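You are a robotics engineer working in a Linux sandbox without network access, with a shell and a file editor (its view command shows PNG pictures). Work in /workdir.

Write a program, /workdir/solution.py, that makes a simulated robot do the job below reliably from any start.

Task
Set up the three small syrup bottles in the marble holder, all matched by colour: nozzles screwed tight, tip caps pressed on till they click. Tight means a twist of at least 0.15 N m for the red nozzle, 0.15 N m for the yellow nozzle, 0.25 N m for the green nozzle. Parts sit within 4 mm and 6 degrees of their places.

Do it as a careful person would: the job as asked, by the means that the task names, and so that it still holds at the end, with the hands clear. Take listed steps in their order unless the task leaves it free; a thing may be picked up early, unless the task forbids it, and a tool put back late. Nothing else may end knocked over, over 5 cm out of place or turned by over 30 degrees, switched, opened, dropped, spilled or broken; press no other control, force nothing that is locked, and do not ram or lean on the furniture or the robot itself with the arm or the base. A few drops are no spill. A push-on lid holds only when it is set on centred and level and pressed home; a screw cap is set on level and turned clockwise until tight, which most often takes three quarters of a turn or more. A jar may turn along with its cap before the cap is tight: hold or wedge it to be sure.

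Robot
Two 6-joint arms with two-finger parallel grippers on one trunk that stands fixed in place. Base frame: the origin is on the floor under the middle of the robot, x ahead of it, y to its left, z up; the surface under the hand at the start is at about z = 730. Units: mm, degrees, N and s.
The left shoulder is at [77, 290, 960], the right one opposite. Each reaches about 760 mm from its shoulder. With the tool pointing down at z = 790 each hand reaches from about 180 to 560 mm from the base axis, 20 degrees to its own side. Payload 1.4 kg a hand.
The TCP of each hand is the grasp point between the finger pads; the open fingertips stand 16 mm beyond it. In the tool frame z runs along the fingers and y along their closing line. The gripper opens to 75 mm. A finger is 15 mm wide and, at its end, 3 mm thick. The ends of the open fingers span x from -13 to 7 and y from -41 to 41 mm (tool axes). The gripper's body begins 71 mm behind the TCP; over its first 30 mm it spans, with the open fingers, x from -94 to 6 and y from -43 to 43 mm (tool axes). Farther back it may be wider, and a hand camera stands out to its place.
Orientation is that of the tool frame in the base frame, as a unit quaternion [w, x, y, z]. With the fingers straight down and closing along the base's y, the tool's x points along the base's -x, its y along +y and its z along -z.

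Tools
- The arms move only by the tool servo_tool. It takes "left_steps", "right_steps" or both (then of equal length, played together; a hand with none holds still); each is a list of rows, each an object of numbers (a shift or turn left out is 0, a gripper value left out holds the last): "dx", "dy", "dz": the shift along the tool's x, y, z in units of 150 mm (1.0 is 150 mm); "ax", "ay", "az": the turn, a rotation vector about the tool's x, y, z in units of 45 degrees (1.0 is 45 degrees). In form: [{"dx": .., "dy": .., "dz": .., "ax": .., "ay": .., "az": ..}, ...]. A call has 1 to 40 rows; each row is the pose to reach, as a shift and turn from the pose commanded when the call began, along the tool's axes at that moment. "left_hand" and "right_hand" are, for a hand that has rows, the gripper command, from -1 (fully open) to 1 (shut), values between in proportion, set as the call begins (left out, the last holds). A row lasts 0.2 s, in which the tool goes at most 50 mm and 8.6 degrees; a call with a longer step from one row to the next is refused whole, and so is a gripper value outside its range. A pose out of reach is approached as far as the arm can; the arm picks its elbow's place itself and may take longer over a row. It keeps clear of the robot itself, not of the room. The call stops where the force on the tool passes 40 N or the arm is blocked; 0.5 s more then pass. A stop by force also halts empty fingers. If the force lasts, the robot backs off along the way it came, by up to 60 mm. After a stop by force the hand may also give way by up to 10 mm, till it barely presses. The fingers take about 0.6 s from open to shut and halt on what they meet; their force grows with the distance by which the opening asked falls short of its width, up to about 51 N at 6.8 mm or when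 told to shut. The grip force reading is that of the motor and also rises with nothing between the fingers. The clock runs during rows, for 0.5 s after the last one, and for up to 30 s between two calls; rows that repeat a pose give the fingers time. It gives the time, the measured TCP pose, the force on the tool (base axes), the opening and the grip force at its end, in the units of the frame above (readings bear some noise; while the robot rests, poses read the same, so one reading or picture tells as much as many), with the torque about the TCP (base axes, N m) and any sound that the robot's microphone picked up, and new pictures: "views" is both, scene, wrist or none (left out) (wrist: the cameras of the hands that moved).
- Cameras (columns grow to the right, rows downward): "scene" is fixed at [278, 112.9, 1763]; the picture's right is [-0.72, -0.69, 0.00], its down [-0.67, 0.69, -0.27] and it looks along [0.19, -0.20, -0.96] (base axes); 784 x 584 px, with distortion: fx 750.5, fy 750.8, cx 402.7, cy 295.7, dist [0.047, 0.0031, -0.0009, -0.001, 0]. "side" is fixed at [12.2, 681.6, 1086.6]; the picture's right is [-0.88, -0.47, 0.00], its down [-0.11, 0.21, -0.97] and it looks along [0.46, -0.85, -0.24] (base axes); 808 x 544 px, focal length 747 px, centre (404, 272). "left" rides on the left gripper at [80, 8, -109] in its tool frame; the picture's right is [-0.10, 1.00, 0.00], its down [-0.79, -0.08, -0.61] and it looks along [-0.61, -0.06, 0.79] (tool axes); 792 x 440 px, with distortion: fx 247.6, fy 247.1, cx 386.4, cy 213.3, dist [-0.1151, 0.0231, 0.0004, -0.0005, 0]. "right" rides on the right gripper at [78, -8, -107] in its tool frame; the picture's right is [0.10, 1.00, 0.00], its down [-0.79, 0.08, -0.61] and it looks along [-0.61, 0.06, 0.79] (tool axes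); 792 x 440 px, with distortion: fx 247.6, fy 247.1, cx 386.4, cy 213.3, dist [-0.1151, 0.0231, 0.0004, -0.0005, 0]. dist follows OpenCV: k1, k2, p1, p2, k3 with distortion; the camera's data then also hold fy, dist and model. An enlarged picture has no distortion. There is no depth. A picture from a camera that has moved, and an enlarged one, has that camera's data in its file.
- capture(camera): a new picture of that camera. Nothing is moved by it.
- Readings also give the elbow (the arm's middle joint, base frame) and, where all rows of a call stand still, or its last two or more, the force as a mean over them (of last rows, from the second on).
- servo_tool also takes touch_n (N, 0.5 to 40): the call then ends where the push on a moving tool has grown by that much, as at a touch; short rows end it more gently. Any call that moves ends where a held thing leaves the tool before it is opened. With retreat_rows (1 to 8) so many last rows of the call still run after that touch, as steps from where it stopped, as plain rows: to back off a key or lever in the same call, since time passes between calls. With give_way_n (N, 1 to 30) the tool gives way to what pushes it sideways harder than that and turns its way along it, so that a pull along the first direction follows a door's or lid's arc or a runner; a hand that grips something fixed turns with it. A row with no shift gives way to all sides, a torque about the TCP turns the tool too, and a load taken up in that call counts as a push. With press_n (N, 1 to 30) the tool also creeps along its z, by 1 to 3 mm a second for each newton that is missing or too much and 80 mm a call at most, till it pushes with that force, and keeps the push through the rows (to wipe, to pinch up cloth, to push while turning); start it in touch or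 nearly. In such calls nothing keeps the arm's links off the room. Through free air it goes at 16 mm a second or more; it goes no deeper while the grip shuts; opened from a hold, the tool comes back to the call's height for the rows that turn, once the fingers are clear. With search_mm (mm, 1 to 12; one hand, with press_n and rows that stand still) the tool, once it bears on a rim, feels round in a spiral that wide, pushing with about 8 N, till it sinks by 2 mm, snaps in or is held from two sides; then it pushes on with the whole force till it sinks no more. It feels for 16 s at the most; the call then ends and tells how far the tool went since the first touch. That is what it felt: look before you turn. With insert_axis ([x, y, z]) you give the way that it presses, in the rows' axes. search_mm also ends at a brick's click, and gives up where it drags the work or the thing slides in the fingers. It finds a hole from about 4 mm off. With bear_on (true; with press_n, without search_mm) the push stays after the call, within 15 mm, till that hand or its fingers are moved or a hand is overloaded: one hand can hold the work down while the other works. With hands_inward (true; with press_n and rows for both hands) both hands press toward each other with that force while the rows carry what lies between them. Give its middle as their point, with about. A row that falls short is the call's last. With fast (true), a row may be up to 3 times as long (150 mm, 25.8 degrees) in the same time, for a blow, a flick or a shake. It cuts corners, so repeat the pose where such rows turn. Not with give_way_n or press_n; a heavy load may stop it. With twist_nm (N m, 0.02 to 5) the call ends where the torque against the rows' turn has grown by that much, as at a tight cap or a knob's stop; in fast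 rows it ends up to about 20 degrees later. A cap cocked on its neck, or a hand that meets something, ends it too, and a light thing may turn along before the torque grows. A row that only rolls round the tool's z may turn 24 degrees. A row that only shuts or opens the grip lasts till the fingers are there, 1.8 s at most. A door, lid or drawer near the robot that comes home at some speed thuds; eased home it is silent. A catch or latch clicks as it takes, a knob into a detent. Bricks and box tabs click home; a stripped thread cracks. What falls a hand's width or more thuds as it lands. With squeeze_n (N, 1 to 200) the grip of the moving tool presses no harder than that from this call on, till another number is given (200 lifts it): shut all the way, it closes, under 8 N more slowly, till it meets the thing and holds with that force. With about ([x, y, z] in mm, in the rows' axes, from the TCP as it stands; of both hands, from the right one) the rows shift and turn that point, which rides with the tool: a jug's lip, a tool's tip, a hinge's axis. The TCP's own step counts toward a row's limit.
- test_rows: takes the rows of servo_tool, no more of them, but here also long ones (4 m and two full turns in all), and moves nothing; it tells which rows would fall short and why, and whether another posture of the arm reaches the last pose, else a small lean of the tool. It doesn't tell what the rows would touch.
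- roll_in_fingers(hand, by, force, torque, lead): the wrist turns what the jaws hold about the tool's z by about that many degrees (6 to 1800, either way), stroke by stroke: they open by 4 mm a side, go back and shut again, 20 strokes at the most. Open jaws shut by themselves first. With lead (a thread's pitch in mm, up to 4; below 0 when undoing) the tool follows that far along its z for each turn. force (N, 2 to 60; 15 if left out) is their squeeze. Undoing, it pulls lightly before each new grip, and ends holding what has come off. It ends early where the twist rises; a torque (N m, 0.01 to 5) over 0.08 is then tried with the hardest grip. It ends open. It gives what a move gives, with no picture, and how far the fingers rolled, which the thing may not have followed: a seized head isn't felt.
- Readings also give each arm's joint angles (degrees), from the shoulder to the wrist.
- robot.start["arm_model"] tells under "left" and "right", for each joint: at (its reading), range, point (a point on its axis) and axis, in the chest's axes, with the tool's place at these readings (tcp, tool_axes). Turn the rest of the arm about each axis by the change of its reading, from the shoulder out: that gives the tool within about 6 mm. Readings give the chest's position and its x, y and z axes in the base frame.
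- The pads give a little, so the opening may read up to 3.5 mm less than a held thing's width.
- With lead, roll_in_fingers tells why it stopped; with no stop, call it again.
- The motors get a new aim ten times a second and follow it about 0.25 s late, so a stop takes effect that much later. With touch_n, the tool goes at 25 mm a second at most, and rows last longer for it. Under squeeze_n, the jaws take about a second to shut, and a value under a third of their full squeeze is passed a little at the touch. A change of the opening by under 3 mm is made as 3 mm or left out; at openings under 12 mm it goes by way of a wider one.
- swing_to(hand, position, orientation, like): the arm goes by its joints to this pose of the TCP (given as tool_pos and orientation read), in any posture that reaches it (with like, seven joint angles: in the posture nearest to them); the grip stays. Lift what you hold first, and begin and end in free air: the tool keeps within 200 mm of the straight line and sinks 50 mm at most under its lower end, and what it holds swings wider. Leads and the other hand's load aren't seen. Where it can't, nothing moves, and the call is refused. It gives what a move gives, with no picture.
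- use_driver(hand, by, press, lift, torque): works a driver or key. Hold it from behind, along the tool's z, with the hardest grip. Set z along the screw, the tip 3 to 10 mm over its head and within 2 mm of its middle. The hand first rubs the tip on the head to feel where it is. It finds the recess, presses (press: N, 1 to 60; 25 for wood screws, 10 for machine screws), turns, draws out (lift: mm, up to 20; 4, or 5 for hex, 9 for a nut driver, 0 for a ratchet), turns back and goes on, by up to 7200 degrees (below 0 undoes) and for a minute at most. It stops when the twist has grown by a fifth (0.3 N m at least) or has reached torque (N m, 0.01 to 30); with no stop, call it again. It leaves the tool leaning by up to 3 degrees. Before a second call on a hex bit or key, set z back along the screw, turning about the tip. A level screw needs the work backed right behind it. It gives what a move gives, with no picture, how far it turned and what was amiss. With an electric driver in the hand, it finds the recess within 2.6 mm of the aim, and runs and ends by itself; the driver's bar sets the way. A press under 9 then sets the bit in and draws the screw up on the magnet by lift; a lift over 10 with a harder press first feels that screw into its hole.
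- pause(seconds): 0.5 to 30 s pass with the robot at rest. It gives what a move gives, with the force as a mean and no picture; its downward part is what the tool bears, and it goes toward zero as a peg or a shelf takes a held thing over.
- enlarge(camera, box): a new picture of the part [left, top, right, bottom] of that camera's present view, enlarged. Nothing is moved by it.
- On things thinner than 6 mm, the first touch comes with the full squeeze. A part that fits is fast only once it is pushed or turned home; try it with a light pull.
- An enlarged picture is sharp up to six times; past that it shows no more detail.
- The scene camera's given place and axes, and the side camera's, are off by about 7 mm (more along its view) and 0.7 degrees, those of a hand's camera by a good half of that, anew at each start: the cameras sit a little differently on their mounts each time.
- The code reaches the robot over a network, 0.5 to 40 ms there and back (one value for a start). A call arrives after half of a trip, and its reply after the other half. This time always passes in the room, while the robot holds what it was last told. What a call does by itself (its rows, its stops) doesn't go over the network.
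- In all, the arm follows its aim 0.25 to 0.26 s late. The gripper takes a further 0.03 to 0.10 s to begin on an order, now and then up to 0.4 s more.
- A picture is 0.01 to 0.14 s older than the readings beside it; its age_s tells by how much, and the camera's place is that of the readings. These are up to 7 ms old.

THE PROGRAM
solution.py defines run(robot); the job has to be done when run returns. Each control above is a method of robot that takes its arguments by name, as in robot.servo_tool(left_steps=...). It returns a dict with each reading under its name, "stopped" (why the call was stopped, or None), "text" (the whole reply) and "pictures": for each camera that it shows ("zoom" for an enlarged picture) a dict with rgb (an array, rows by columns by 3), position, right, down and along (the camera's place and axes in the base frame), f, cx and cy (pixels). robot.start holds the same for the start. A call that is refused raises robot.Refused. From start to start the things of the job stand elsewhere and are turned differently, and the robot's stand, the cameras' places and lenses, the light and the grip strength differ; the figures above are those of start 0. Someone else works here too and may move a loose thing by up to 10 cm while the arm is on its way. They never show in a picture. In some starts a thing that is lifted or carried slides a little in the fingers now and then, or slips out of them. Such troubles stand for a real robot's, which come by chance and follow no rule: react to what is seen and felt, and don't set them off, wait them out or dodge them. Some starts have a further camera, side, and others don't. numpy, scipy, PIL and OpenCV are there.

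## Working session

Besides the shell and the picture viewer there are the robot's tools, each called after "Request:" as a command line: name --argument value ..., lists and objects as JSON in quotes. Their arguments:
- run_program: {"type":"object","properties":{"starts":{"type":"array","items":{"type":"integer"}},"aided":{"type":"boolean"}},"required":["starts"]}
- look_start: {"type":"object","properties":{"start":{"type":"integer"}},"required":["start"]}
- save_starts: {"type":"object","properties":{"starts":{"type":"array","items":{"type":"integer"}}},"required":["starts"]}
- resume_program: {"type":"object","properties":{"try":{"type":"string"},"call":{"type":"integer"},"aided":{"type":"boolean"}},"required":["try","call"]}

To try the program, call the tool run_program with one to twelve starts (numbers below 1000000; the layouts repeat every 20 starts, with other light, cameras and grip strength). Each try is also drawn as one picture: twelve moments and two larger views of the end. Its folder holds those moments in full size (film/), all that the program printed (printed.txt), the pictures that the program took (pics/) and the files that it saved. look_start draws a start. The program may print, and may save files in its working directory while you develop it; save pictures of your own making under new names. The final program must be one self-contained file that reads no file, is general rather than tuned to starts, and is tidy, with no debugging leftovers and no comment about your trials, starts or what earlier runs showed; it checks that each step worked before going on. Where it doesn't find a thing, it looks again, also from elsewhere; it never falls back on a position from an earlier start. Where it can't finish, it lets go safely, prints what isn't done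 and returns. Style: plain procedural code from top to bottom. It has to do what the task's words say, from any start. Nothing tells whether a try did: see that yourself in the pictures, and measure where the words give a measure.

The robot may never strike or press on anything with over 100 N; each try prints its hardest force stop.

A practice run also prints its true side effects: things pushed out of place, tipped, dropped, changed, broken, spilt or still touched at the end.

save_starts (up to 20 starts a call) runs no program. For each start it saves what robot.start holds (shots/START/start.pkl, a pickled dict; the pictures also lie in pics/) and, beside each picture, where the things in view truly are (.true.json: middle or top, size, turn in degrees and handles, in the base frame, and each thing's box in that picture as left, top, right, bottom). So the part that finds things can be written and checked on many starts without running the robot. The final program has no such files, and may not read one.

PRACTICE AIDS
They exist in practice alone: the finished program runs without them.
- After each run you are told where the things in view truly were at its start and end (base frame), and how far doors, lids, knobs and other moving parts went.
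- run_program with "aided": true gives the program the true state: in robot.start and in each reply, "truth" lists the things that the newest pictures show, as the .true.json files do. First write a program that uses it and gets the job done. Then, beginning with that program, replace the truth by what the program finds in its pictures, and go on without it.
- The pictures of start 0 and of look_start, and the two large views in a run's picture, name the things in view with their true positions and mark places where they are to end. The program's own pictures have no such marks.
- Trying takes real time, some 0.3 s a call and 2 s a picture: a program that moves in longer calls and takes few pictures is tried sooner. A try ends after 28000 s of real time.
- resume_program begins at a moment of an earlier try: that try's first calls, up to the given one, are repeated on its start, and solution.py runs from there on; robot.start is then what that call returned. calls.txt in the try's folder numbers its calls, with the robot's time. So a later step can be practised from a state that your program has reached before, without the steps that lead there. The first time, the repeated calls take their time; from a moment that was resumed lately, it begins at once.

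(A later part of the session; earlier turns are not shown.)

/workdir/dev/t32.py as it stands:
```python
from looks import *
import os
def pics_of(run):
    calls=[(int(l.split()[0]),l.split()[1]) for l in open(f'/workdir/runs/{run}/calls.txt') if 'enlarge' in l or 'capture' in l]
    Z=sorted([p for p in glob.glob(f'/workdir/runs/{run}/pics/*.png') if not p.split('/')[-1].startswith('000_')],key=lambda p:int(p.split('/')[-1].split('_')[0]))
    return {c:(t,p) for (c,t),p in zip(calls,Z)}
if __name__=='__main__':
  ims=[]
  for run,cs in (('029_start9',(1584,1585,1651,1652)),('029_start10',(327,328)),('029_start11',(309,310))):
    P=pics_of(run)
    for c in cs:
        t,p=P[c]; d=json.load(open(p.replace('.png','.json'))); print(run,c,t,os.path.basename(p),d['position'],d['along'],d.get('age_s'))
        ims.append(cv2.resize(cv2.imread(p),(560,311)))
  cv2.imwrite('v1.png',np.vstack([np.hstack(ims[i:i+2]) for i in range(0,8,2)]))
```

```bash
cd /workdir; cat src/d_plan.py src/e_grip.py
```

```text
# ---------------------------------------------------------------- planning

TRAVEL_HEIGHT, STAND_OFF = 126.0, 50.0
PARK = DEG * np.array([-30, 5, 102, 70, 90, -30])
SURVEY = DEG * np.array([[-5, 15, 103, 47, 73, -42], [51, 11, 119, 37, 122, -96], [52, 18, 91, 61, 94, 44],
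                         [50, 28, 80, 73, 111, 70], [1, 13, 120, 58, 59, 70]])


@cache
def hand_balls(hand, gap):
    """Balls (x, y, z, radius) that make up a gripper with its camera; on the fingers they are points."""
    balls = []
    for z in (15, 9, 2, -6, -15, -25, -36, -50):
        far = np.interp(z, (-50, -38, -12, 15), (-94, -60, -27, -5))
        thickness = np.interp(z, (-48, -12, 15), (25, 7, 3))
        balls += [(x, s * (gap / 2 + out), z, 0) for x in np.linspace(7, far, int((7 - far) / 14) + 2)
                  for s in (-1, 1) for out in (0, thickness)]
    across = max(gap / 2 + 10, 30) * np.linspace(-1, 1, 5)
    balls += [(x, y, -70, 16) for x in (-80, -56, -32, -8) for y in across]
    balls += [(-44, 0, z, 33) for z in (-105, -135, -165)] + [(x, 0, -122, 8) for x in (0, 20, 40, 60)]
    return np.array(balls + [(-80, 0, -98, 16), (*CAMERA_BALL - 8 * SIDE[hand] * EY, 18)], float)


def arm_balls(hand, q, gap, load=()):
    """Balls in the base frame that make up an arm, and the parts (kind, pose in the hand) in it."""
    c = world.calibration[hand]
    T, (elbow, pitch, wrist, motor) = links(hand, q + joint_errors(hand, q, c))
    own = hand_balls(hand, round(gap))
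    arm = np.vstack([np.linspace(elbow, pitch, 7), (wrist + pitch) / 2, np.linspace(wrist, motor, 3)])
    points = [apply(T, own[:, :3]), arm] + [apply(T @ at, np.vstack(SOLIDS[kind])[::2]) for kind, at in load]
    points = apply(foot_error(hand, c), np.vstack(points))
    return points, np.r_[own[:, 3], np.full(len(arm), 41), np.zeros(len(points) - len(own) - len(arm))]


def load_of(hand):
    back = inverse(tool(hand))
    return [(thing.kind, back @ place_of(thing)) for thing in world.things.values() if root_of(thing).hand == hand]


def resting_things(but=()):
    return [thing for thing in world.things.values()
            if root_of(thing).hand is None and all(thing is not spared for spared in but)]


def clearances(points, radii, things):
    """The least distance from balls to each of these things."""
    return np.array([(distance_to(thing, points) - radii).min() for thing in things] + [99])


def cells(points):
    return tuple(np.clip(np.rint((points[..., k] - axis[0]) / CELL).astype(int), 0, len(axis) - 1)
                 for k, axis in enumerate((CHART_X, CHART_Y)))


def intrusion(points, radii):
    """How deep balls reach into what is charted, or into the robot's trunk."""
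    heights = np.where(radii > 30, world.wide_chart[cells(points)], world.chart[cells(points)])
    x, _, z = points.T
    trunk = np.maximum(np.minimum(160 - x, 855 - z), np.minimum(115 - x, 1040 - z)) + radii
    return max(((TABLE + heights - points[:, 2] + radii) * (heights > 0)).max() / 2, trunk.max(), 0)


def arm_distance(one, other):
    """The least distance between two sets of balls."""
    squares = (one[0] ** 2).sum(1)[:, None] + (other[0] ** 2).sum(1) - 2 * one[0] @ other[0].T
    return (np.sqrt(np.maximum(squares, 0)) - one[1][:, None] - other[1]).min()


def crowding(rooms):
    """A cost for small clearances; infinite for a collision."""
    return np.inf if min(rooms) < 1.5 else 0.15 * (np.maximum(14 - np.array(rooms), 0) ** 2).sum()


def reach_cost(hand, T):
    """A cost for a pose's nearness to the limits of the joints; infinite beyond them."""
    room = leeway(hand, joints_for(hand, T))
    return np.inf if room < 2 else 0.15 * max(12 - room, 0) ** 2


def pose_cost(hand, T, gap, but=()):
    """How bad it would be to have a hand at T, amid all things but these."""
    cost = reach_cost(hand, T)
    if cost == np.inf:
        return cost
    points, radii = arm_balls(hand, joints_for(hand, T), gap)
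    above_table = (points[:, 2] - radii)[radii > 0].min() - TABLE
    return cost + crowding([*clearances(points, radii, resting_things(but)), above_table]) + intrusion(points, radii)


def approach_cost(hand, T, gap, but, distance=STAND_OFF):
    """How bad it would be to come to T along the fingers, or to leave it that way."""
    cost = pose_cost(hand, T, gap, but)
    for back in (distance / 2, distance):
        cost += pose_cost(hand, T @ shift(0, 0, -back), gap, but) / 4 if cost < np.inf else 0
    return cost


def between(start, end, most):
    """Values from start to end, in steps no longer than most."""
    n = int(np.ceil(max(np.max(abs(end - start) / most), 1)))
    return [start + (end - start) * k / n for k in range(1, n + 1)]


def best_way(hand, ways, room):
    """Of ways (cost, joint angles along it), the poses of a cheap one that keeps about this much room, or None."""
    gap, load, things, mate = gap_of(hand), load_of(hand), resting_things(), other_hand(hand)
    mate_balls = arm_balls(mate, joints(mate), gap_of(mate), load_of(mate))

    def lacks(q):
        points, radii = arm_balls(hand, q, gap, load)
        return np.maximum([*(room - clearances(points, radii, things)), intrusion(points, radii),
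                           room + 12 - arm_distance((points, radii), mate_balls),
                           10 * (1 - leeway(hand, q)), 5 * (TABLE + 3 - (points[:, 2] - radii).min())], 0)

    best_cost, best, at_start = np.inf, None, lacks(joints(hand))
    for trial, (cost, path) in enumerate(ways):
        if cost < best_cost:
            path = eased(joints(hand), path)
            along = np.array([lacks(q) for q in path])
            excess = np.maximum(along - np.maximum(at_start, along[-1]) - 1.5, 0).max(0).sum()
            touches = (along > np.maximum(at_start + 1.5, room - 2))[:, :len(things)].any()
            cost += 12 * excess + along.sum() / 20
            if cost < best_cost and excess < 0.6 * room and not touches and is_in_reach(hand, path):
                best_cost, best = cost, path
        if best_cost < 20 + trial:
            break
    return best and [true_tool(hand, q) for q in best]


def high_ways(hand, goal):
    """Ways to the pose goal that go up, across at a height that clears a bottle, and down."""
    gap, load, random = gap_of(hand), load_of(hand), np.random.default_rng(world.setbacks)

    def too_low(q):
        points, radii = arm_balls(hand, q, gap, load)
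        return max(TABLE + TRAVEL_HEIGHT - (points[:, 2] - radii).min(), 0)

    def raised(q, extra, way):
        T = true_tool(hand, q)
        higher = [within_limits(hand, joints_for(hand, shift(*rise * way) @ T), 2 * DEG)
                  for rise in np.arange(12, too_low(q) + extra + 12, 12)]
        return [q] + [step for step in higher if leeway(hand, step) > 1]

    for trial in range(60):
        up, down = (raised(q, (0, 30, 65)[trial % 3], UP + random.normal(0, trial // 15 / 8, 3) * (1 - UP))
                    for q in (joints(hand), joints_for(hand, goal)))
        via = (up[-1] + down[-1]) / 2
        if trial >= 3:
            T = nudged(true_tool(hand, via), random.normal(0, 1, 6) * (70, 70, 40, 0.1, 0.2, 0.4))
            via = within_limits(hand, joints_for(hand, T), 8 * DEG)
        across = between(up[-1], via, 3.5 * DEG) + between(via, down[-1], 3.5 * DEG)
        yield max(map(too_low, across)) + (len(up + across + down)) / 4, up[1:] + across + down[-2::-1]


def swing_angle(hand, start, goal):
    """How far a hand has to turn about the upright from one pose to another, the way its wrist allows."""
    R = goal[:3, :3] @ start[:3, :3].T
    angle, roll = np.arctan2(R[1, 0], R[0, 0]), SIDE[hand] * (joints_for(hand, start) - joints_for(hand, goal))[5]
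    return angle + 2 * np.pi * np.round((roll - angle) / (2 * np.pi))


def is_level_move(start, goal):
    return start[2, :3] @ goal[2, :3] > np.cos(15 * DEG)


def relief(room):
    """For each cell of the chart, the height that keeps this much room above all that rests there."""
    heights = world.chart.astype(float)
    for thing in resting_things():
        for solid in SOLIDS[thing.kind]:
            corners = apply(place_of(thing), solid)
            near = within(corners[:, :2], CHART_SPOTS[..., :2], room)
            heights = np.maximum(heights, near * (corners[:, 2].max() + room - TABLE))
    return TABLE + heights


def level_ways(hand, goal):
    """Ways to the pose goal on which the load stays level and as low as it can, the low ones first."""
    start, ground, random = tool(hand), relief(11), np.random.default_rng(world.setbacks)
    points, radii = arm_balls(hand, joints(hand), gap_of(hand), load_of(hand))
    points = (points - start[:3, 3] - radii[:, None] * UP)[radii < 40]
    first, last = np.r_[start[:3, 3], 0], np.r_[goal[:3, 3], swing_angle(hand, start, goal)]
    tracks = []
    for spread in np.linspace(0, 1, 150):
        corners = np.linspace(first, last, 4)
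        corners[1:3] += random.normal(0, spread, (2, 4)) * (80, 80, 0, 0.7)
        track = np.array([step for a, b in zip(corners, corners[1:]) for step in between(a, b, (14, 14, 999, 5 * DEG))])
        swept = np.array([points @ turn(UP * step[3]).T + step[:3] * (1, 1, 0) for step in track])
        needed = np.pad((ground[cells(swept)] - swept[..., 2]).max(1), 1, "edge")
        track[:, 2] = np.max([needed[:-2], needed[1:-1], needed[2:]], 0, initial=min(first[2], last[2]))
        tracks.append((track[:, 2].max() / 3 + track[:, 2].mean() / 2 + len(track) / 4, track))
    tracks.sort(key=lambda option: option[0])
    for cost, track in tracks:
        corners = [first, np.r_[first[:2], track[0, 2], 0], *track, last]
        steps = [step for a, b in zip(corners, corners[1:]) for step in between(a, b, (15, 15, 15, 6 * DEG))]
        poses = [pose(turn(UP * step[3]) @ start[:3, :3], step[:3]) for step in steps]
        yield cost - tracks[0][0], [joints_for(hand, T) for T in poses + [goal]]


def travel(hand, goal):
    """Takes a hand to a pose, clear of all that is known; a load that stays level is carried low."""
    for _ in range(2):
        way = load_of(hand) and is_level_move(tool(hand), goal) and best_way(hand, level_ways(hand, goal), 14)
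        way = way or best_way(hand, high_ways(hand, goal), 20)
        if not way:
            break
        if follow(hand, way):
            raise Trouble(f"the {hand} hand was stopped on its way: {world.now['stopped']}")
        if length((tool(hand) - goal)[:3, 3]) < 25:
            return
    raise Trouble(f"no free way for the {hand} hand")


def park(hand):
    travel(hand, true_tool(hand, PARK))


# ---------------------------------------------------------------- choosing grips and places

PINCH = np.array([1.0, 0.0, 8.5])
FINGER_CORNERS = np.array([(7.5, 0, 13.85), (-5, 0, 13.85), (-16, 0, 1)])
HEADINGS = np.arange(0, 360, 7.5) * DEG
TILTS = np.arange(-30, 55, 5) * DEG
GRIP_HEIGHT = {"bottle": 80.0, "nozzle": 8.0, "cap": 3.5}
WIDTH = {"bottle": 47.0, "nozzle": 39.4, "cap": 14.0}
OPENING = {"bottle": 75, "nozzle": 62, "cap": 38}
BETWEEN_ARMS = np.array([375.0, 0.0, TABLE])


def pointing(heading, tilt):
    """The tool leaning from straight down, its fingers toward the heading and closing level."""
    return spin(UP * heading) @ spin(EY * (np.pi - tilt))


def heading_of(T):
    return np.arctan2(-T[0, 1], T[1, 1])


def swung(T, point, angle):
    """T turned about the upright through a point."""
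    return shift(*point) @ spin(UP * angle) @ shift(*-np.asarray(point)) @ T


def backed_off(T):
    return T @ shift(0, 0, -STAND_OFF)


@contextmanager
def supposing(thing, at):
    """Lets a plan be weighed as if a part were somewhere else."""
    really, thing.at = thing.at, at
    try:
        yield
    finally:
        thing.at = really


def pinch(kind, at, heading, tilt):
    """The tool pose that pinches a part, with the fingertips just above the part's lowest point."""
    T = shift(*apply(at, UP * GRIP_HEIGHT[kind])) @ pointing(heading, tilt) @ shift(*-PINCH)
    lowest = apply(at, SOLIDS[kind][0])[:, 2].min()
    return shift(0, 0, max(lowest + 1.8 - apply(T, FINGER_CORNERS)[:, 2].min(), 0)) @ T


def placing(T, at, point, up=UP):
    """The pose nearest to T that has a part, held at this place, at a point with its own direction up on top."""
    R = turn_onto((T @ at)[:3, :3] @ up, UP) @ T[:3, :3]
    return pose(R, point - R @ at[:3, 3])


def swing_cost(hand, start, goal):
    """A cost for carrying a part level from one pose to another; infinite if the arm can't."""
    if not is_level_move(start, goal):
        return 0
    step = np.r_[(goal - start)[:3, 3], 0, 0, swing_angle(hand, start, goal)]
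    on_the_way = [shift(0, 0, 30) @ nudged(start, step * share) for share in (0.25, 0.5, 0.75)]
    return abs(step[5]) / (40 * DEG) + max(reach_cost(hand, T) for T in on_the_way) / 2


def best_place(hand, start, thing, held, point, up):
    """The cost and the pose of the best heading for a hand, now at start, to have a held thing at a point."""
    T, best_cost, best = placing(start, held, point, up), np.inf, None
    for option in [swung(T, point, angle) for angle in HEADINGS]:
        cost = reach_cost(hand, shift(0, 0, 42) @ option) / 2 + reach_cost(hand, option)
        if cost < best_cost:
            cost += swing_cost(hand, start, option)
        if cost < best_cost:
            cost += approach_cost(hand, option, WIDTH[thing.kind] + 14, stack_of(thing), 30)
        if cost < best_cost:
            best_cost, best = cost, option
    return best_cost, best


def failures_at(T):
    return sum(length(step_between(T, bad) * np.repeat((1, 80), 3)) < 25 for bad in world.bad_grips)


def pinches(thing, tilt, upright):
    """Sets of pinches of a part, each with a cost; a lying part that is only to be moved may be taken askew."""
    if not is_lying(thing.at):
        return [(0, [pinch(thing.kind, thing.at, heading, tilt) for heading in HEADINGS])]
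    along = np.arctan2(thing.at[1, 2], thing.at[0, 2])
    if upright:
        return [(0, [pinch(thing.kind, thing.at, along + angle, tilt)]) for angle in (0, np.pi)]
    middle = thing.at @ shift(0, 0, -GRIP_HEIGHT[thing.kind])
    return [(abs(skew), [pinch(thing.kind, middle, along + (angle + skew) * DEG, tilt)])
            for angle, skew in product((0, 90, 180, 270), (0, -12, 12, -24, 24))]


def best_grip(thing, point, upright=True, hands=HANDS, tilts=TILTS):
    """The best grip for bringing a part to a point, upright or as it lies; None if there is none."""
    best, best_tilt = Record(cost=np.inf), 35 * DEG * (upright and is_lying(thing.at))

    def cost_of(hand, T):
        label_hidden = thing.kind == "bottle" and length((apply(backed_off(T), CAMERA_BALL) - T[:3, 3])[:2]) < 60
        return 15 * failures_at(T) + 40 * label_hidden + approach_cost(hand, T, OPENING[thing.kind], stack_of(thing))

    ways = [(extra + abs(tilt - best_tilt) / (6 * DEG) + length(thing.at[:2, 3] - foot(hand)[:2]) / 60, hand, options)
            for tilt in tilts for extra, options in pinches(thing, tilt, upright) for hand in hands]
    for cost, hand, options in sorted(ways, key=lambda way: way[0]):
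        if cost < best.cost:
            costs = [cost_of(hand, T) for T in options]
            cost, T = cost + min(costs), options[np.argmin(costs)]
        if cost < best.cost:
            held = inverse(T) @ thing.at
            more, end = best_place(hand, T, thing, held, point, UP if upright else thing.at[2, :3])
            if cost + more < best.cost:
                best = Record(cost=cost + more, hand=hand, pose=T, result=end @ held)
    return best if best.cost < np.inf else None


def free_spots(but):
    """Spots in front of the robot where a part could stand, each with a cost for what is near it."""
    spots = box(np.arange(260, 500, 20), np.arange(-240, 241, 20), [TABLE])
    rooms = np.min([distance_to(thing, spots + 5 * UP) for thing in resting_things(but)], 0)
    bare = world.bare[cells(spots[:, None] + np.vstack([circle(r, 0, ANGLES[::4])[0] for r in (15, 35)]))].all(1)
    return [(max(105 - room, 0) / 4, spot) for room, spot in zip(rooms[bare], spots[bare]) if room > 42]


def screwing_arc(hand, spot, but, mate_balls=None):
    """The longest run of headings, clockwise, over which a hand can turn the nozzle of a bottle here."""
    seat, runs = shift(*spot + UP * NOZZLE_SEAT), [[]]
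    for heading in np.arctan2(*(spot - foot(hand))[1::-1]) + np.arange(130, -131, -10) * DEG:
        T = pinch("nozzle", seat, heading, 0)
        free = reach_cost(hand, T) < 6 and reach_cost(hand, shift(0, 0, 25) @ T) < np.inf
        if free:
            points, radii = arm_balls(hand, joints_for(hand, T), 54)
            free = intrusion(points, radii) < 5 and clearances(points, radii, resting_things(but)).min() > 8
        if free and mate_balls:
            free = arm_distance((points[radii > 0], radii[radii > 0]), mate_balls) > 14
        runs = runs[:-1] + [runs[-1] + [heading]] if free else runs + [[]]
    return max(runs, key=len)


def steadying_pose(spot, heading, tilt):
    """The tool pose that holds a bottle from the side, low enough to leave its neck free."""
    T = shift(*spot) @ pointing(heading, tilt)
    return shift(0, 0, TABLE + 9 - apply(T, (-96, 0, -54))[2]) @ T


def best_hold(spot, but):
    """The best way for one hand to hold a bottle at a spot while the other turns its nozzle, or None."""
    holds = []
    for hand, heading, tilt in product(HANDS, HEADINGS, DEG * np.array([-68, -71, -74, -77, -80])):
        T = steadying_pose(spot, heading, tilt)
        cost = approach_cost(hand, T, 75, but, 40)
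        if cost < np.inf:
            holds.append(Record(cost=cost + 15 * failures_at(T), hand=hand, pose=T))
    best = Record(cost=np.inf)
    for hold in sorted(holds, key=lambda hold: hold.cost)[:6]:
        if hold.cost < best.cost:
            balls = arm_balls(hold.hand, joints_for(hold.hand, hold.pose), WIDTH["bottle"])
            hold.arc = screwing_arc(other_hand(hold.hand), spot, but, balls)
            hold.cost += np.inf if len(hold.arc) < 5 else 3 * max(10 - len(hold.arc), 0)
            best = min(best, hold, key=lambda option: option.cost)
    return best if best.cost < np.inf else None


def best_work_spot(thing, loose_parts):
    """Where a bottle, or a nozzle with it, should stand for both hands to work on it; None if there's no room."""
    here, options = np.r_[thing.at[:2, 3], TABLE], []
    but = stack_of(thing) + [part for part in loose_parts if part.kind == "nozzle"]
    for cost, spot in [(-6, here)] + free_spots(stack_of(thing)):
        cost += sum(max(125 - length((part.at[:3, 3] - spot)[:2]), 0) for part in loose_parts) / 2
        options.append((cost + length(spot - BETWEEN_ARMS) / 10, spot))
    best_cost, best, tried = np.inf, None, []
    for cost, spot in sorted(options, key=lambda option: option[0]):
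        if cost + 16 < best_cost and len(tried) < 30 and all(length(spot - other) > 25 for other in tried):
            tried.append(spot)
            hold = best_hold(spot, but)
            point = np.r_[spot[:2], thing.at[2, 3]]
            if hold and cost + hold.cost < best_cost and (spot is here or best_grip(thing, point)):
                best_cost, best = cost + hold.cost, spot
    return best
```

```bash
cd /workdir; ls runs | tail -12; grep -h -E "over well|in well|on floor|Setback" runs/034_start*/printed.txt | cut -c1-260; cat dev/x.py | head -120
```

```text
032_start23
032_start3
032_start43
032_start6
033_start23
033_start3
033_start43
033_start63
034_start12
034_start13
034_start15
034_start3
import os; os.environ['OPENBLAS_NUM_THREADS']='1'
import sys, signal, pickle, time
sys.path.insert(0,'/workdir/dev')
import numpy as np
np.set_printoptions(precision=2,suppress=True,linewidth=170)
def guard(sec):
    sys.stdout=open('log.txt','w',buffering=1)
    def boom(*a): raise TimeoutError('wall-clock guard')
    signal.signal(signal.SIGALRM,boom); signal.alarm(sec)
def instrument(core):
    w=core.world; plain=core.order; w.calls=0; w.verbose=False
    def order(control,**k):
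        r=plain(control,**k); w.calls+=1
        if w.verbose or r.get('stopped'): print('   [%d]'%w.calls,control,{a:b for a,b in k.items() if 'steps' not in a},'stopped:',r.get('stopped'))
        return r
    core.order=order
def checkpoint(w,name):
    pickle.dump({k:v for k,v in vars(w).items() if k not in('robot','now')},open(name+'.pkl','wb')); print('checkpoint',name,'call',w.calls,flush=True)
def restore(w,robot,path):
    vars(w).update(pickle.load(open(path,'rb'))); w.robot=robot; w.now=dict(robot.start)
def tru(w,word):
    return ' '.join('%s %s yaw %s tilt %s|'%(t['name'][:12],t['centre'],t['yaw'],t['tilt']) for t in w.now.get('truth',[]) if any(x in t['name'] for x in word))
NAMES={'small tea syrup bottle':('bottle','yellow'),'small hibiscus syrup bottle':('bottle','red'),'small mint syrup bottle':('bottle','green'),'syrup holder':('holder',None)}
for c in ('red','yellow','green'): NAMES[c+' nozzle']=('nozzle',c); NAMES[c+' tip cap']=('cap',c)
def truth(w,*keys):
    t={NAMES.get(x['name']):x for x in w.now.get('truth',[])}
    return ' '.join('%s%s %s y%d t%d'%((k[1] or '-')[0],k[0][0].upper(),[int(v) for v in t[k]['centre']],t[k]['yaw'],t[k]['tilt']) for k in keys if k in t)
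def trace(core,names):
    w=core.world; w.depth=0
    def short(a):
        if hasattr(a,'kind'): return core.name_of(a)
        if isinstance(a,list) and a and hasattr(a[0],'kind'): return [core.name_of(t) for t in a]
        if isinstance(a,np.ndarray): return (a[:3,3] if a.shape==(4,4) else a).round(1) if a.size<17 else '..'
        if isinstance(a,list): return '[%d]'%len(a)
        return round(a,2) if isinstance(a,float) else a
    def wrap(n,f):
        def g(*a,**k):
            t0=time.process_time(); c0=w.calls; w.depth+=1; r='RAISED'
            try: r=f(*a,**k); return r
            finally:
                w.depth-=1; extra=''
                if n=='look_closely': extra=' '.join('%s fit %.2f/%d %s'%(core.name_of(t),t.fit,t.shown,core.place_of(t)[:3,3].round(1)) for t in a[1])+' | '+truth(w,*[(t.kind,t.colour) for t in a[1]]); r='ok' if r!='RAISED' else r
                if n=='best_grip' and r: r='%s cost %.0f head %.0f tilt %.0f'%(r.hand,r.cost,core.heading_of(r.pose)/core.DEG,-np.arcsin(r.pose[2,0])/core.DEG) if r!='RAISED' else r
                if n in('best_hold','steady') and r and r!='RAISED': r='%s cost %.0f head %.0f arc %d z %.0f'%(r.hand,r.cost,core.heading_of(r.pose)/core.DEG,len(r.arc),r.pose[2,3]-730)
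                if n=='line_up': extra='err %s'%(a[2]-(core.place_of(a[0])@core.shift(0,0,a[1]))[:3,3]).round(1)
                print('%s[%d-%d t%.0f cpu%.1f] %s'%(' '*w.depth,c0,w.calls,w.now['t'],time.process_time()-t0,n),*[short(x) for x in a[:3]],'->',short(r),extra,flush=True)
        return g
    for n in names: setattr(core,n,wrap(n,getattr(core,n)))
def wire(core):
    w=core.world; instrument(core)
    trace(core,['best_grip','take','travel','look_closely','seek','move_over','line_up','best_work_spot','hole_evidence','steady','set_nozzle_on','tighten','press_cap_on','seat_bottle'])
    def note(tag,h,t):
        F=np.array(w.now[h+'_wrist_force']); M=np.array(w.now[h+'_ft_torque']); T=core.place_of(t)
        keys={'cap':('nozzle','cap')}.get(t.kind,('bottle','nozzle'))
        print('  *[%d]'%w.calls,tag,'q7 %.0f'%(core.joints(h)[5]/core.DEG),core.name_of(t),T[:3,3].round(1),'tilt %.1f'%np.degrees(np.arccos(min(T[2,2],1))),'F',F,'Mz %.2f'%M[2],'gap',core.gap_of(h),truth(w,*[(k,t.colour) for k in keys]),flush=True)
    core.note=note
    plain=core.order
    def order(control,**k):
        r=plain(control,**k)
        for l in r.get('text','').split('\n'):
            if any(x in l for x in('heard','sound','click','leant','out of reach','thud','crack')): print('   ![%d]'%w.calls,l[:170])
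        return r
    core.order=order
```

```bash
cd /workdir; sed -n 335,365p src/b_vis.py; cat dev/t66.py; cat dev/mock.py
```

```text
    half = int(span / step) + width + 1
    offsets = np.arange(-half, half + 1) * step / f
    pixels = to_pixels(look, xy[:, None] + offsets[:, None] * normal[:, None])
    shown = (seen[:, 2] > 25) & (np.hypot(*xy.T) < 1.9) & in_frame(look, pixels).all(1)
    shown &= ~is_hidden(pieces, xy, 0.02)
    points, xy, normal, rgb = points[shown], xy[shown], normal[shown], sample(look.rgb, pixels[shown])
    rows, spots = np.arange(len(xy)), np.arange(width + 1, 2 * half - width)
    sums = np.c_[np.zeros(len(xy)), np.cumsum(likeness(rgb, thing), 1)]
    inner = (sums[:, spots] - sums[:, spots - width]) / width
    drop = inner - (sums[:, spots + width + 1] - sums[:, spots + 1]) / width
    best = (drop * (1 - 0.4 * ((spots - half) * step / span) ** 2)).argmax(1)
    found = (drop[rows, best] > 0.07) & (best > 0) & (best < len(spots) - 1)
    if thing.kind != "holder":
        found &= inner[rows, best] > 0.12
    across = rgb[rows[:, None], spots[best][:, None] + np.arange(-width - 1, width + 2)]
    contrast = across[:, :1] - across[:, -1:]
    share = ((across - across[:, -1:]) * contrast).sum(2) / ((contrast ** 2).sum(2) + 1e-9)
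    edge = offsets[spots[best]] + ((np.clip(share, 0, 1).sum(1) - width - 1.5) * step + EDGE_INSET) / f
    return Record(points=points[found], normal=normal[found], shown=len(xy), scale=scale,
                  level=((xy * normal).sum(1) + edge)[found])


def adjust(looks, things, reaches, loose=(), hands=()):
    """Fits the things' poses, the places of the loose looks and the hands' calibrations to edges.

    Each thing's fit becomes the share of its edges in view that lie where they should.
    """
    starts = [thing.at for thing in things]
    priors = [CALIBRATION_SD] * len(hands) + [HAND_SD] * len(loose) + [thing.sd for thing in things]
    sd, cuts = np.concatenate(priors), np.cumsum([len(prior) for prior in priors])[:-1]
    x = np.concatenate([world.calibration[hand] for hand in hands] + [look.slack for look in loose]
from t32 import *
import re
num=lambda s:np.array([float(v) for v in re.findall(r'-?\d+\.?\d*',s)])
res=[]; ims=[]
for run in ('034_start15','034_start13','034_start3','034_start12','031_start2','031_start5','031_start7'):
    P=pics_of(run); cp=None
    for l in open(f'../runs/{run}/log.txt'):
        if l.startswith('checkpoint'): cp=l.split()[1]
        if "'holder']" in l and '-> ok' in l and '-H' in l:
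            call=int(re.match(r' *\[\d+-(\d+)',l).group(1)); hand=l.split()[4]; col=re.search(r"\['(\w+) nozzle",l).group(1)
            b=[num(x) for x in re.findall(r'\[([-\d. ,]+)\]',l[l.index('-> ok'):])]
            if len(b)<6: continue
            state(run,cp); fake_now(); world.now[hand+'_finger_gap']=38
            look=saved_look(hand,P[call][1]); n,bt,c=[world.things[k,col] for k in('nozzle','bottle','cap')]; H=world.things['holder',None]
            n.hand=hand; n.sd=HELD_SD; ax=(b[0]-b[1])/length(b[0]-b[1]); n.at=inverse(look.tool)@pose(turn_onto(UP,ax),b[0])
            yaw=np.radians(num(l[l.rindex(' y'):])[0]); tb=b[4]+(b[4]-b[3])*60/67; err=(b[0]+b[1]*0+UP*19.3+ax*0-b[3]+ (b[0]*0.44+b[1]*0.56-b[4]))/2
            ideal=b[5][:2]+turn(UP*yaw)[:2,0]*WELLS[col]+err[:2]
            out=(ideal-foot(hand)[:2]); out/=length(out); M=np.array([out,(-out[1],out[0])])
            s='%s %d %s %s tilt %3.0f dz %4.1f'%(run[4:],call,hand[0],col[0],-np.arcsin(look.tool[2,0])/DEG,err[2]); row=[]
            H0=H.at.copy()
            for sd in (0.3,1.0,3.0):
                H.at=H0.copy(); H.at[2,3]=730; H.sd=np.array([40,40,sd,.002,.002,1.0]); ok=refit(look,[H])
                d=M@(well_of(col)[:2]-ideal); row+=[*d]; s+=' | %s z%4.1f fit %.2f'%(np.array2string(d,formatter={'float':lambda v:'%4.1f'%v}),H.at[2,3]-730,H.fit)
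            print(s); res.append(row)
            if len(ims)<6 and call in(265,392,1130,575,790-13): ims.append(cv2.resize(overlay(look,[H,n,bt]),(792,440)))
res=np.array(res); print(res.mean(0),res.std(0))
cv2.imwrite('v1.png',np.vstack([np.hstack(ims[:2]),np.hstack(ims[2:4])]))
"""Kinematic dry run of the planning chain: python mock.py pkl..."""
from pic import *
import traceback
W=world
def fake_order(control,**k):
    if control=='test_rows': return {'text':'ok'}
    if control=='pause': W.now['t']+=1.1; return W.now
    assert control=='servo_tool',control
    dt=0.5
    for h in HANDS:
        if h+'_steps' in k:
            rows=k[h+'_steps']; dt+=0.2*len(rows); r=rows[-1]; v=np.array([r.get(a,0) for a in ROW_KEYS])
            for rr in rows[::2]+rows[-1:]: watch(h,read_pose(h)@nudged(np.eye(4),np.array([rr.get(a,0) for a in ROW_KEYS])*np.repeat((150,45*DEG),3)))
            T=read_pose(h)@nudged(np.eye(4),np.r_[v[:3]*150,v[3:]*45*DEG]); setpose(h,T)
            if leeway(h,joints(h))<-0.5: print('    !! leeway',h,leeway(h,joints(h)),joints(h)/DEG)
        if h+'_hand' in k:
            g=(1-k[h+'_hand'])*37.5; dt+=0.8
            if g<1:
                T=tool(h); near=min([t for t in W.things.values() if t.kind!='holder'],key=lambda t:distance_to(t,apply(T,[PINCH]))[0])
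                g=(20 if abs(T[:3,1]@place_of(near)[:3,2])>0.7 else WIDTH[near.kind])-1
            W.now[h+'_finger_gap']=g
    W.now['t']+=dt; W.now['text']='click'; W.now['stopped']=None
    return W.now
near={}
def watch(h,T):
    q=solve_arm(h,T); pts,r=arm_balls(h,q,gap_of(h),load_of(h)); tcp=true_tool(h,q)[:3,3]
    for t in resting_things():
        d=distance_to(t,pts)-r
        if t.colour==W.colour or (t.kind=='holder' and W.step=='seat_bottle'): d=d[r>0]
        if d.min()<6: near[W.step,name_of(t)]=min(near.get((W.step,name_of(t)),99),d.min())
    i=intrusion(pts,r)
    if i>8: near[W.step,'chart']=min(near.get((W.step,'chart'),99),-i)
def setpose(h,T):
    v=turn_vector(T[:3,:3]); a=length(v); W.now.update({h+'_tool_pos':T[:3,3],h+'_orientation':[np.cos(a/2),*(v/a*np.sin(a/2))]})
def stroke(nozzle,heading):
    follow(nozzle.hand,screw_path(nozzle,turn_left_to(nozzle.hand,heading),0,5*DEG)); nozzle.at=inverse(tool(nozzle.hand))@shift(*place_of(nozzle)[:2,3],TABLE+108); return True
core.order=fake_order; core.look_around=lambda *a:None; core.look_closely=lambda *a:None; core.hole_evidence=lambda *a:1; core.tightening_stroke=stroke; core.gauge_cap=lambda c:None
def snap(cap,tip):
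    move(cap.hand,shift(0,0,-15)@tool(cap.hand)); W.heard='snap'; log.append('lee%.0f'%leeway(cap.hand,joints(cap.hand))); return True
core.push_home=snap
def drawn(cap):
    far_pinch(cap); cap.at[0,3]-=55; log.append('DRAW')
core.draw_nearer=drawn
plain_send=core.send
def send(hand,aims,**o):
    s=plain_send(hand,aims,**o); held=[t for t in W.things.values() if t.hand==hand]
    for t in held:   # things rest on what is under them
        low=min(height_of(p)-(7 if p.kind=='cap' else 0) for p in stack_of(t))
        if low<0: setpose(hand,shift(0,0,-low)@read_pose(hand)); W.aim[hand]=read_pose(hand)
    return s
core.send=send
log=[]
def spy(name,fmt):
    f=getattr(core,name)
    def g(*a,**k):
        r=f(*a,**k); s=fmt(a,r)
        if s: log.append(s)
        return r
    setattr(core,name,g)
spy('move_over',lambda a,r:'MOVE %s->(%d,%d)'%(a[0].kind,*a[1][:2]))
spy('steady',lambda a,r:'hold %s arc%d c%.0f'%(r.hand[0],len(r.arc),r.cost))
last=[None]
spy('best_grip',lambda a,r:last.__setitem__(0,r))
spy('take',lambda a,r:r and '%s:%s t%.0f c%.0f'%(a[0].kind[0].upper(),a[0].hand[0],np.arcsin(tool(a[0].hand)[2,0]*-1)/DEG,last[0].cost))
plain_way=core.best_way
def best_way(hand,ways,room):
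    way=plain_way(hand,ways,room); L=load_of(hand)
    if not way: log.append('NOWAY%d'%room)
    elif room==14: log.append('h%.0f'%max(min(apply(T@at,SOLIDS[k][0])[:,2].min() for k,at in L)-TABLE for T in way))
    return way
core.best_way=best_way
def load(path):
    d=pickle.load(open(path,'rb'))
    if isinstance(d,tuple): W.calibration,W.things,W.chart,W.bare=d
    else: vars(W).update(d)
    fake_now(); W.now.update(t=0,text='',left_ft_torque=[0]*3,right_ft_torque=[0]*3,left_wrist_force=[0]*3,right_wrist_force=[0]*3)
    if not hasattr(W,'wide_chart') or W.__dict__.get('wc_src') is not None or 'wide_chart' not in (d if isinstance(d,dict) else {}): W.wide_chart=cv2.dilate(np.float32(W.chart),np.ones((11,11)))
    W.robot=Record(Refused=KeyError); W.still=True
    W.aim={h:read_pose(h) for h in HANDS}; W.setbacks,W.bad_grips,W.tight,W.heard=0,[],set(),''
if __name__=='__main__':
  flip=int(sys.argv[1])
  for path in sys.argv[2:]:
    load(path); print('==',path,'holder',W.things['holder',None].at[:2,3].round(),'%.0f'%(np.arctan2(*W.things['holder',None].at[1::-1,0])/DEG),flush=True)
    for c in COLOURS:
        cap=W.things['cap',c]
        if flip and is_lying(cap.at): cap.at=cap.at@spin(EY*np.pi)
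    for col in sorted(COLOURS,key=lambda c:-well_of(c)[0]):
        log.clear(); t0=time.process_time(); r0=W.now['t']
        try:
            for step in (core.set_nozzle_on,core.tighten,core.press_cap_on,core.seat_bottle): W.step,W.colour=step.__name__,col; step(*parts_of(col))
        except Trouble as e:
            print('  ',col,' '.join(log),'TROUBLE',step.__name__,e,flush=True); break
        print('  ',col,' '.join(log),'| cpu %.0f robot %.0f'%(time.process_time()-t0,W.now['t']-r0),{k:round(v) for k,v in near.items()} or '',flush=True); near.clear()
```

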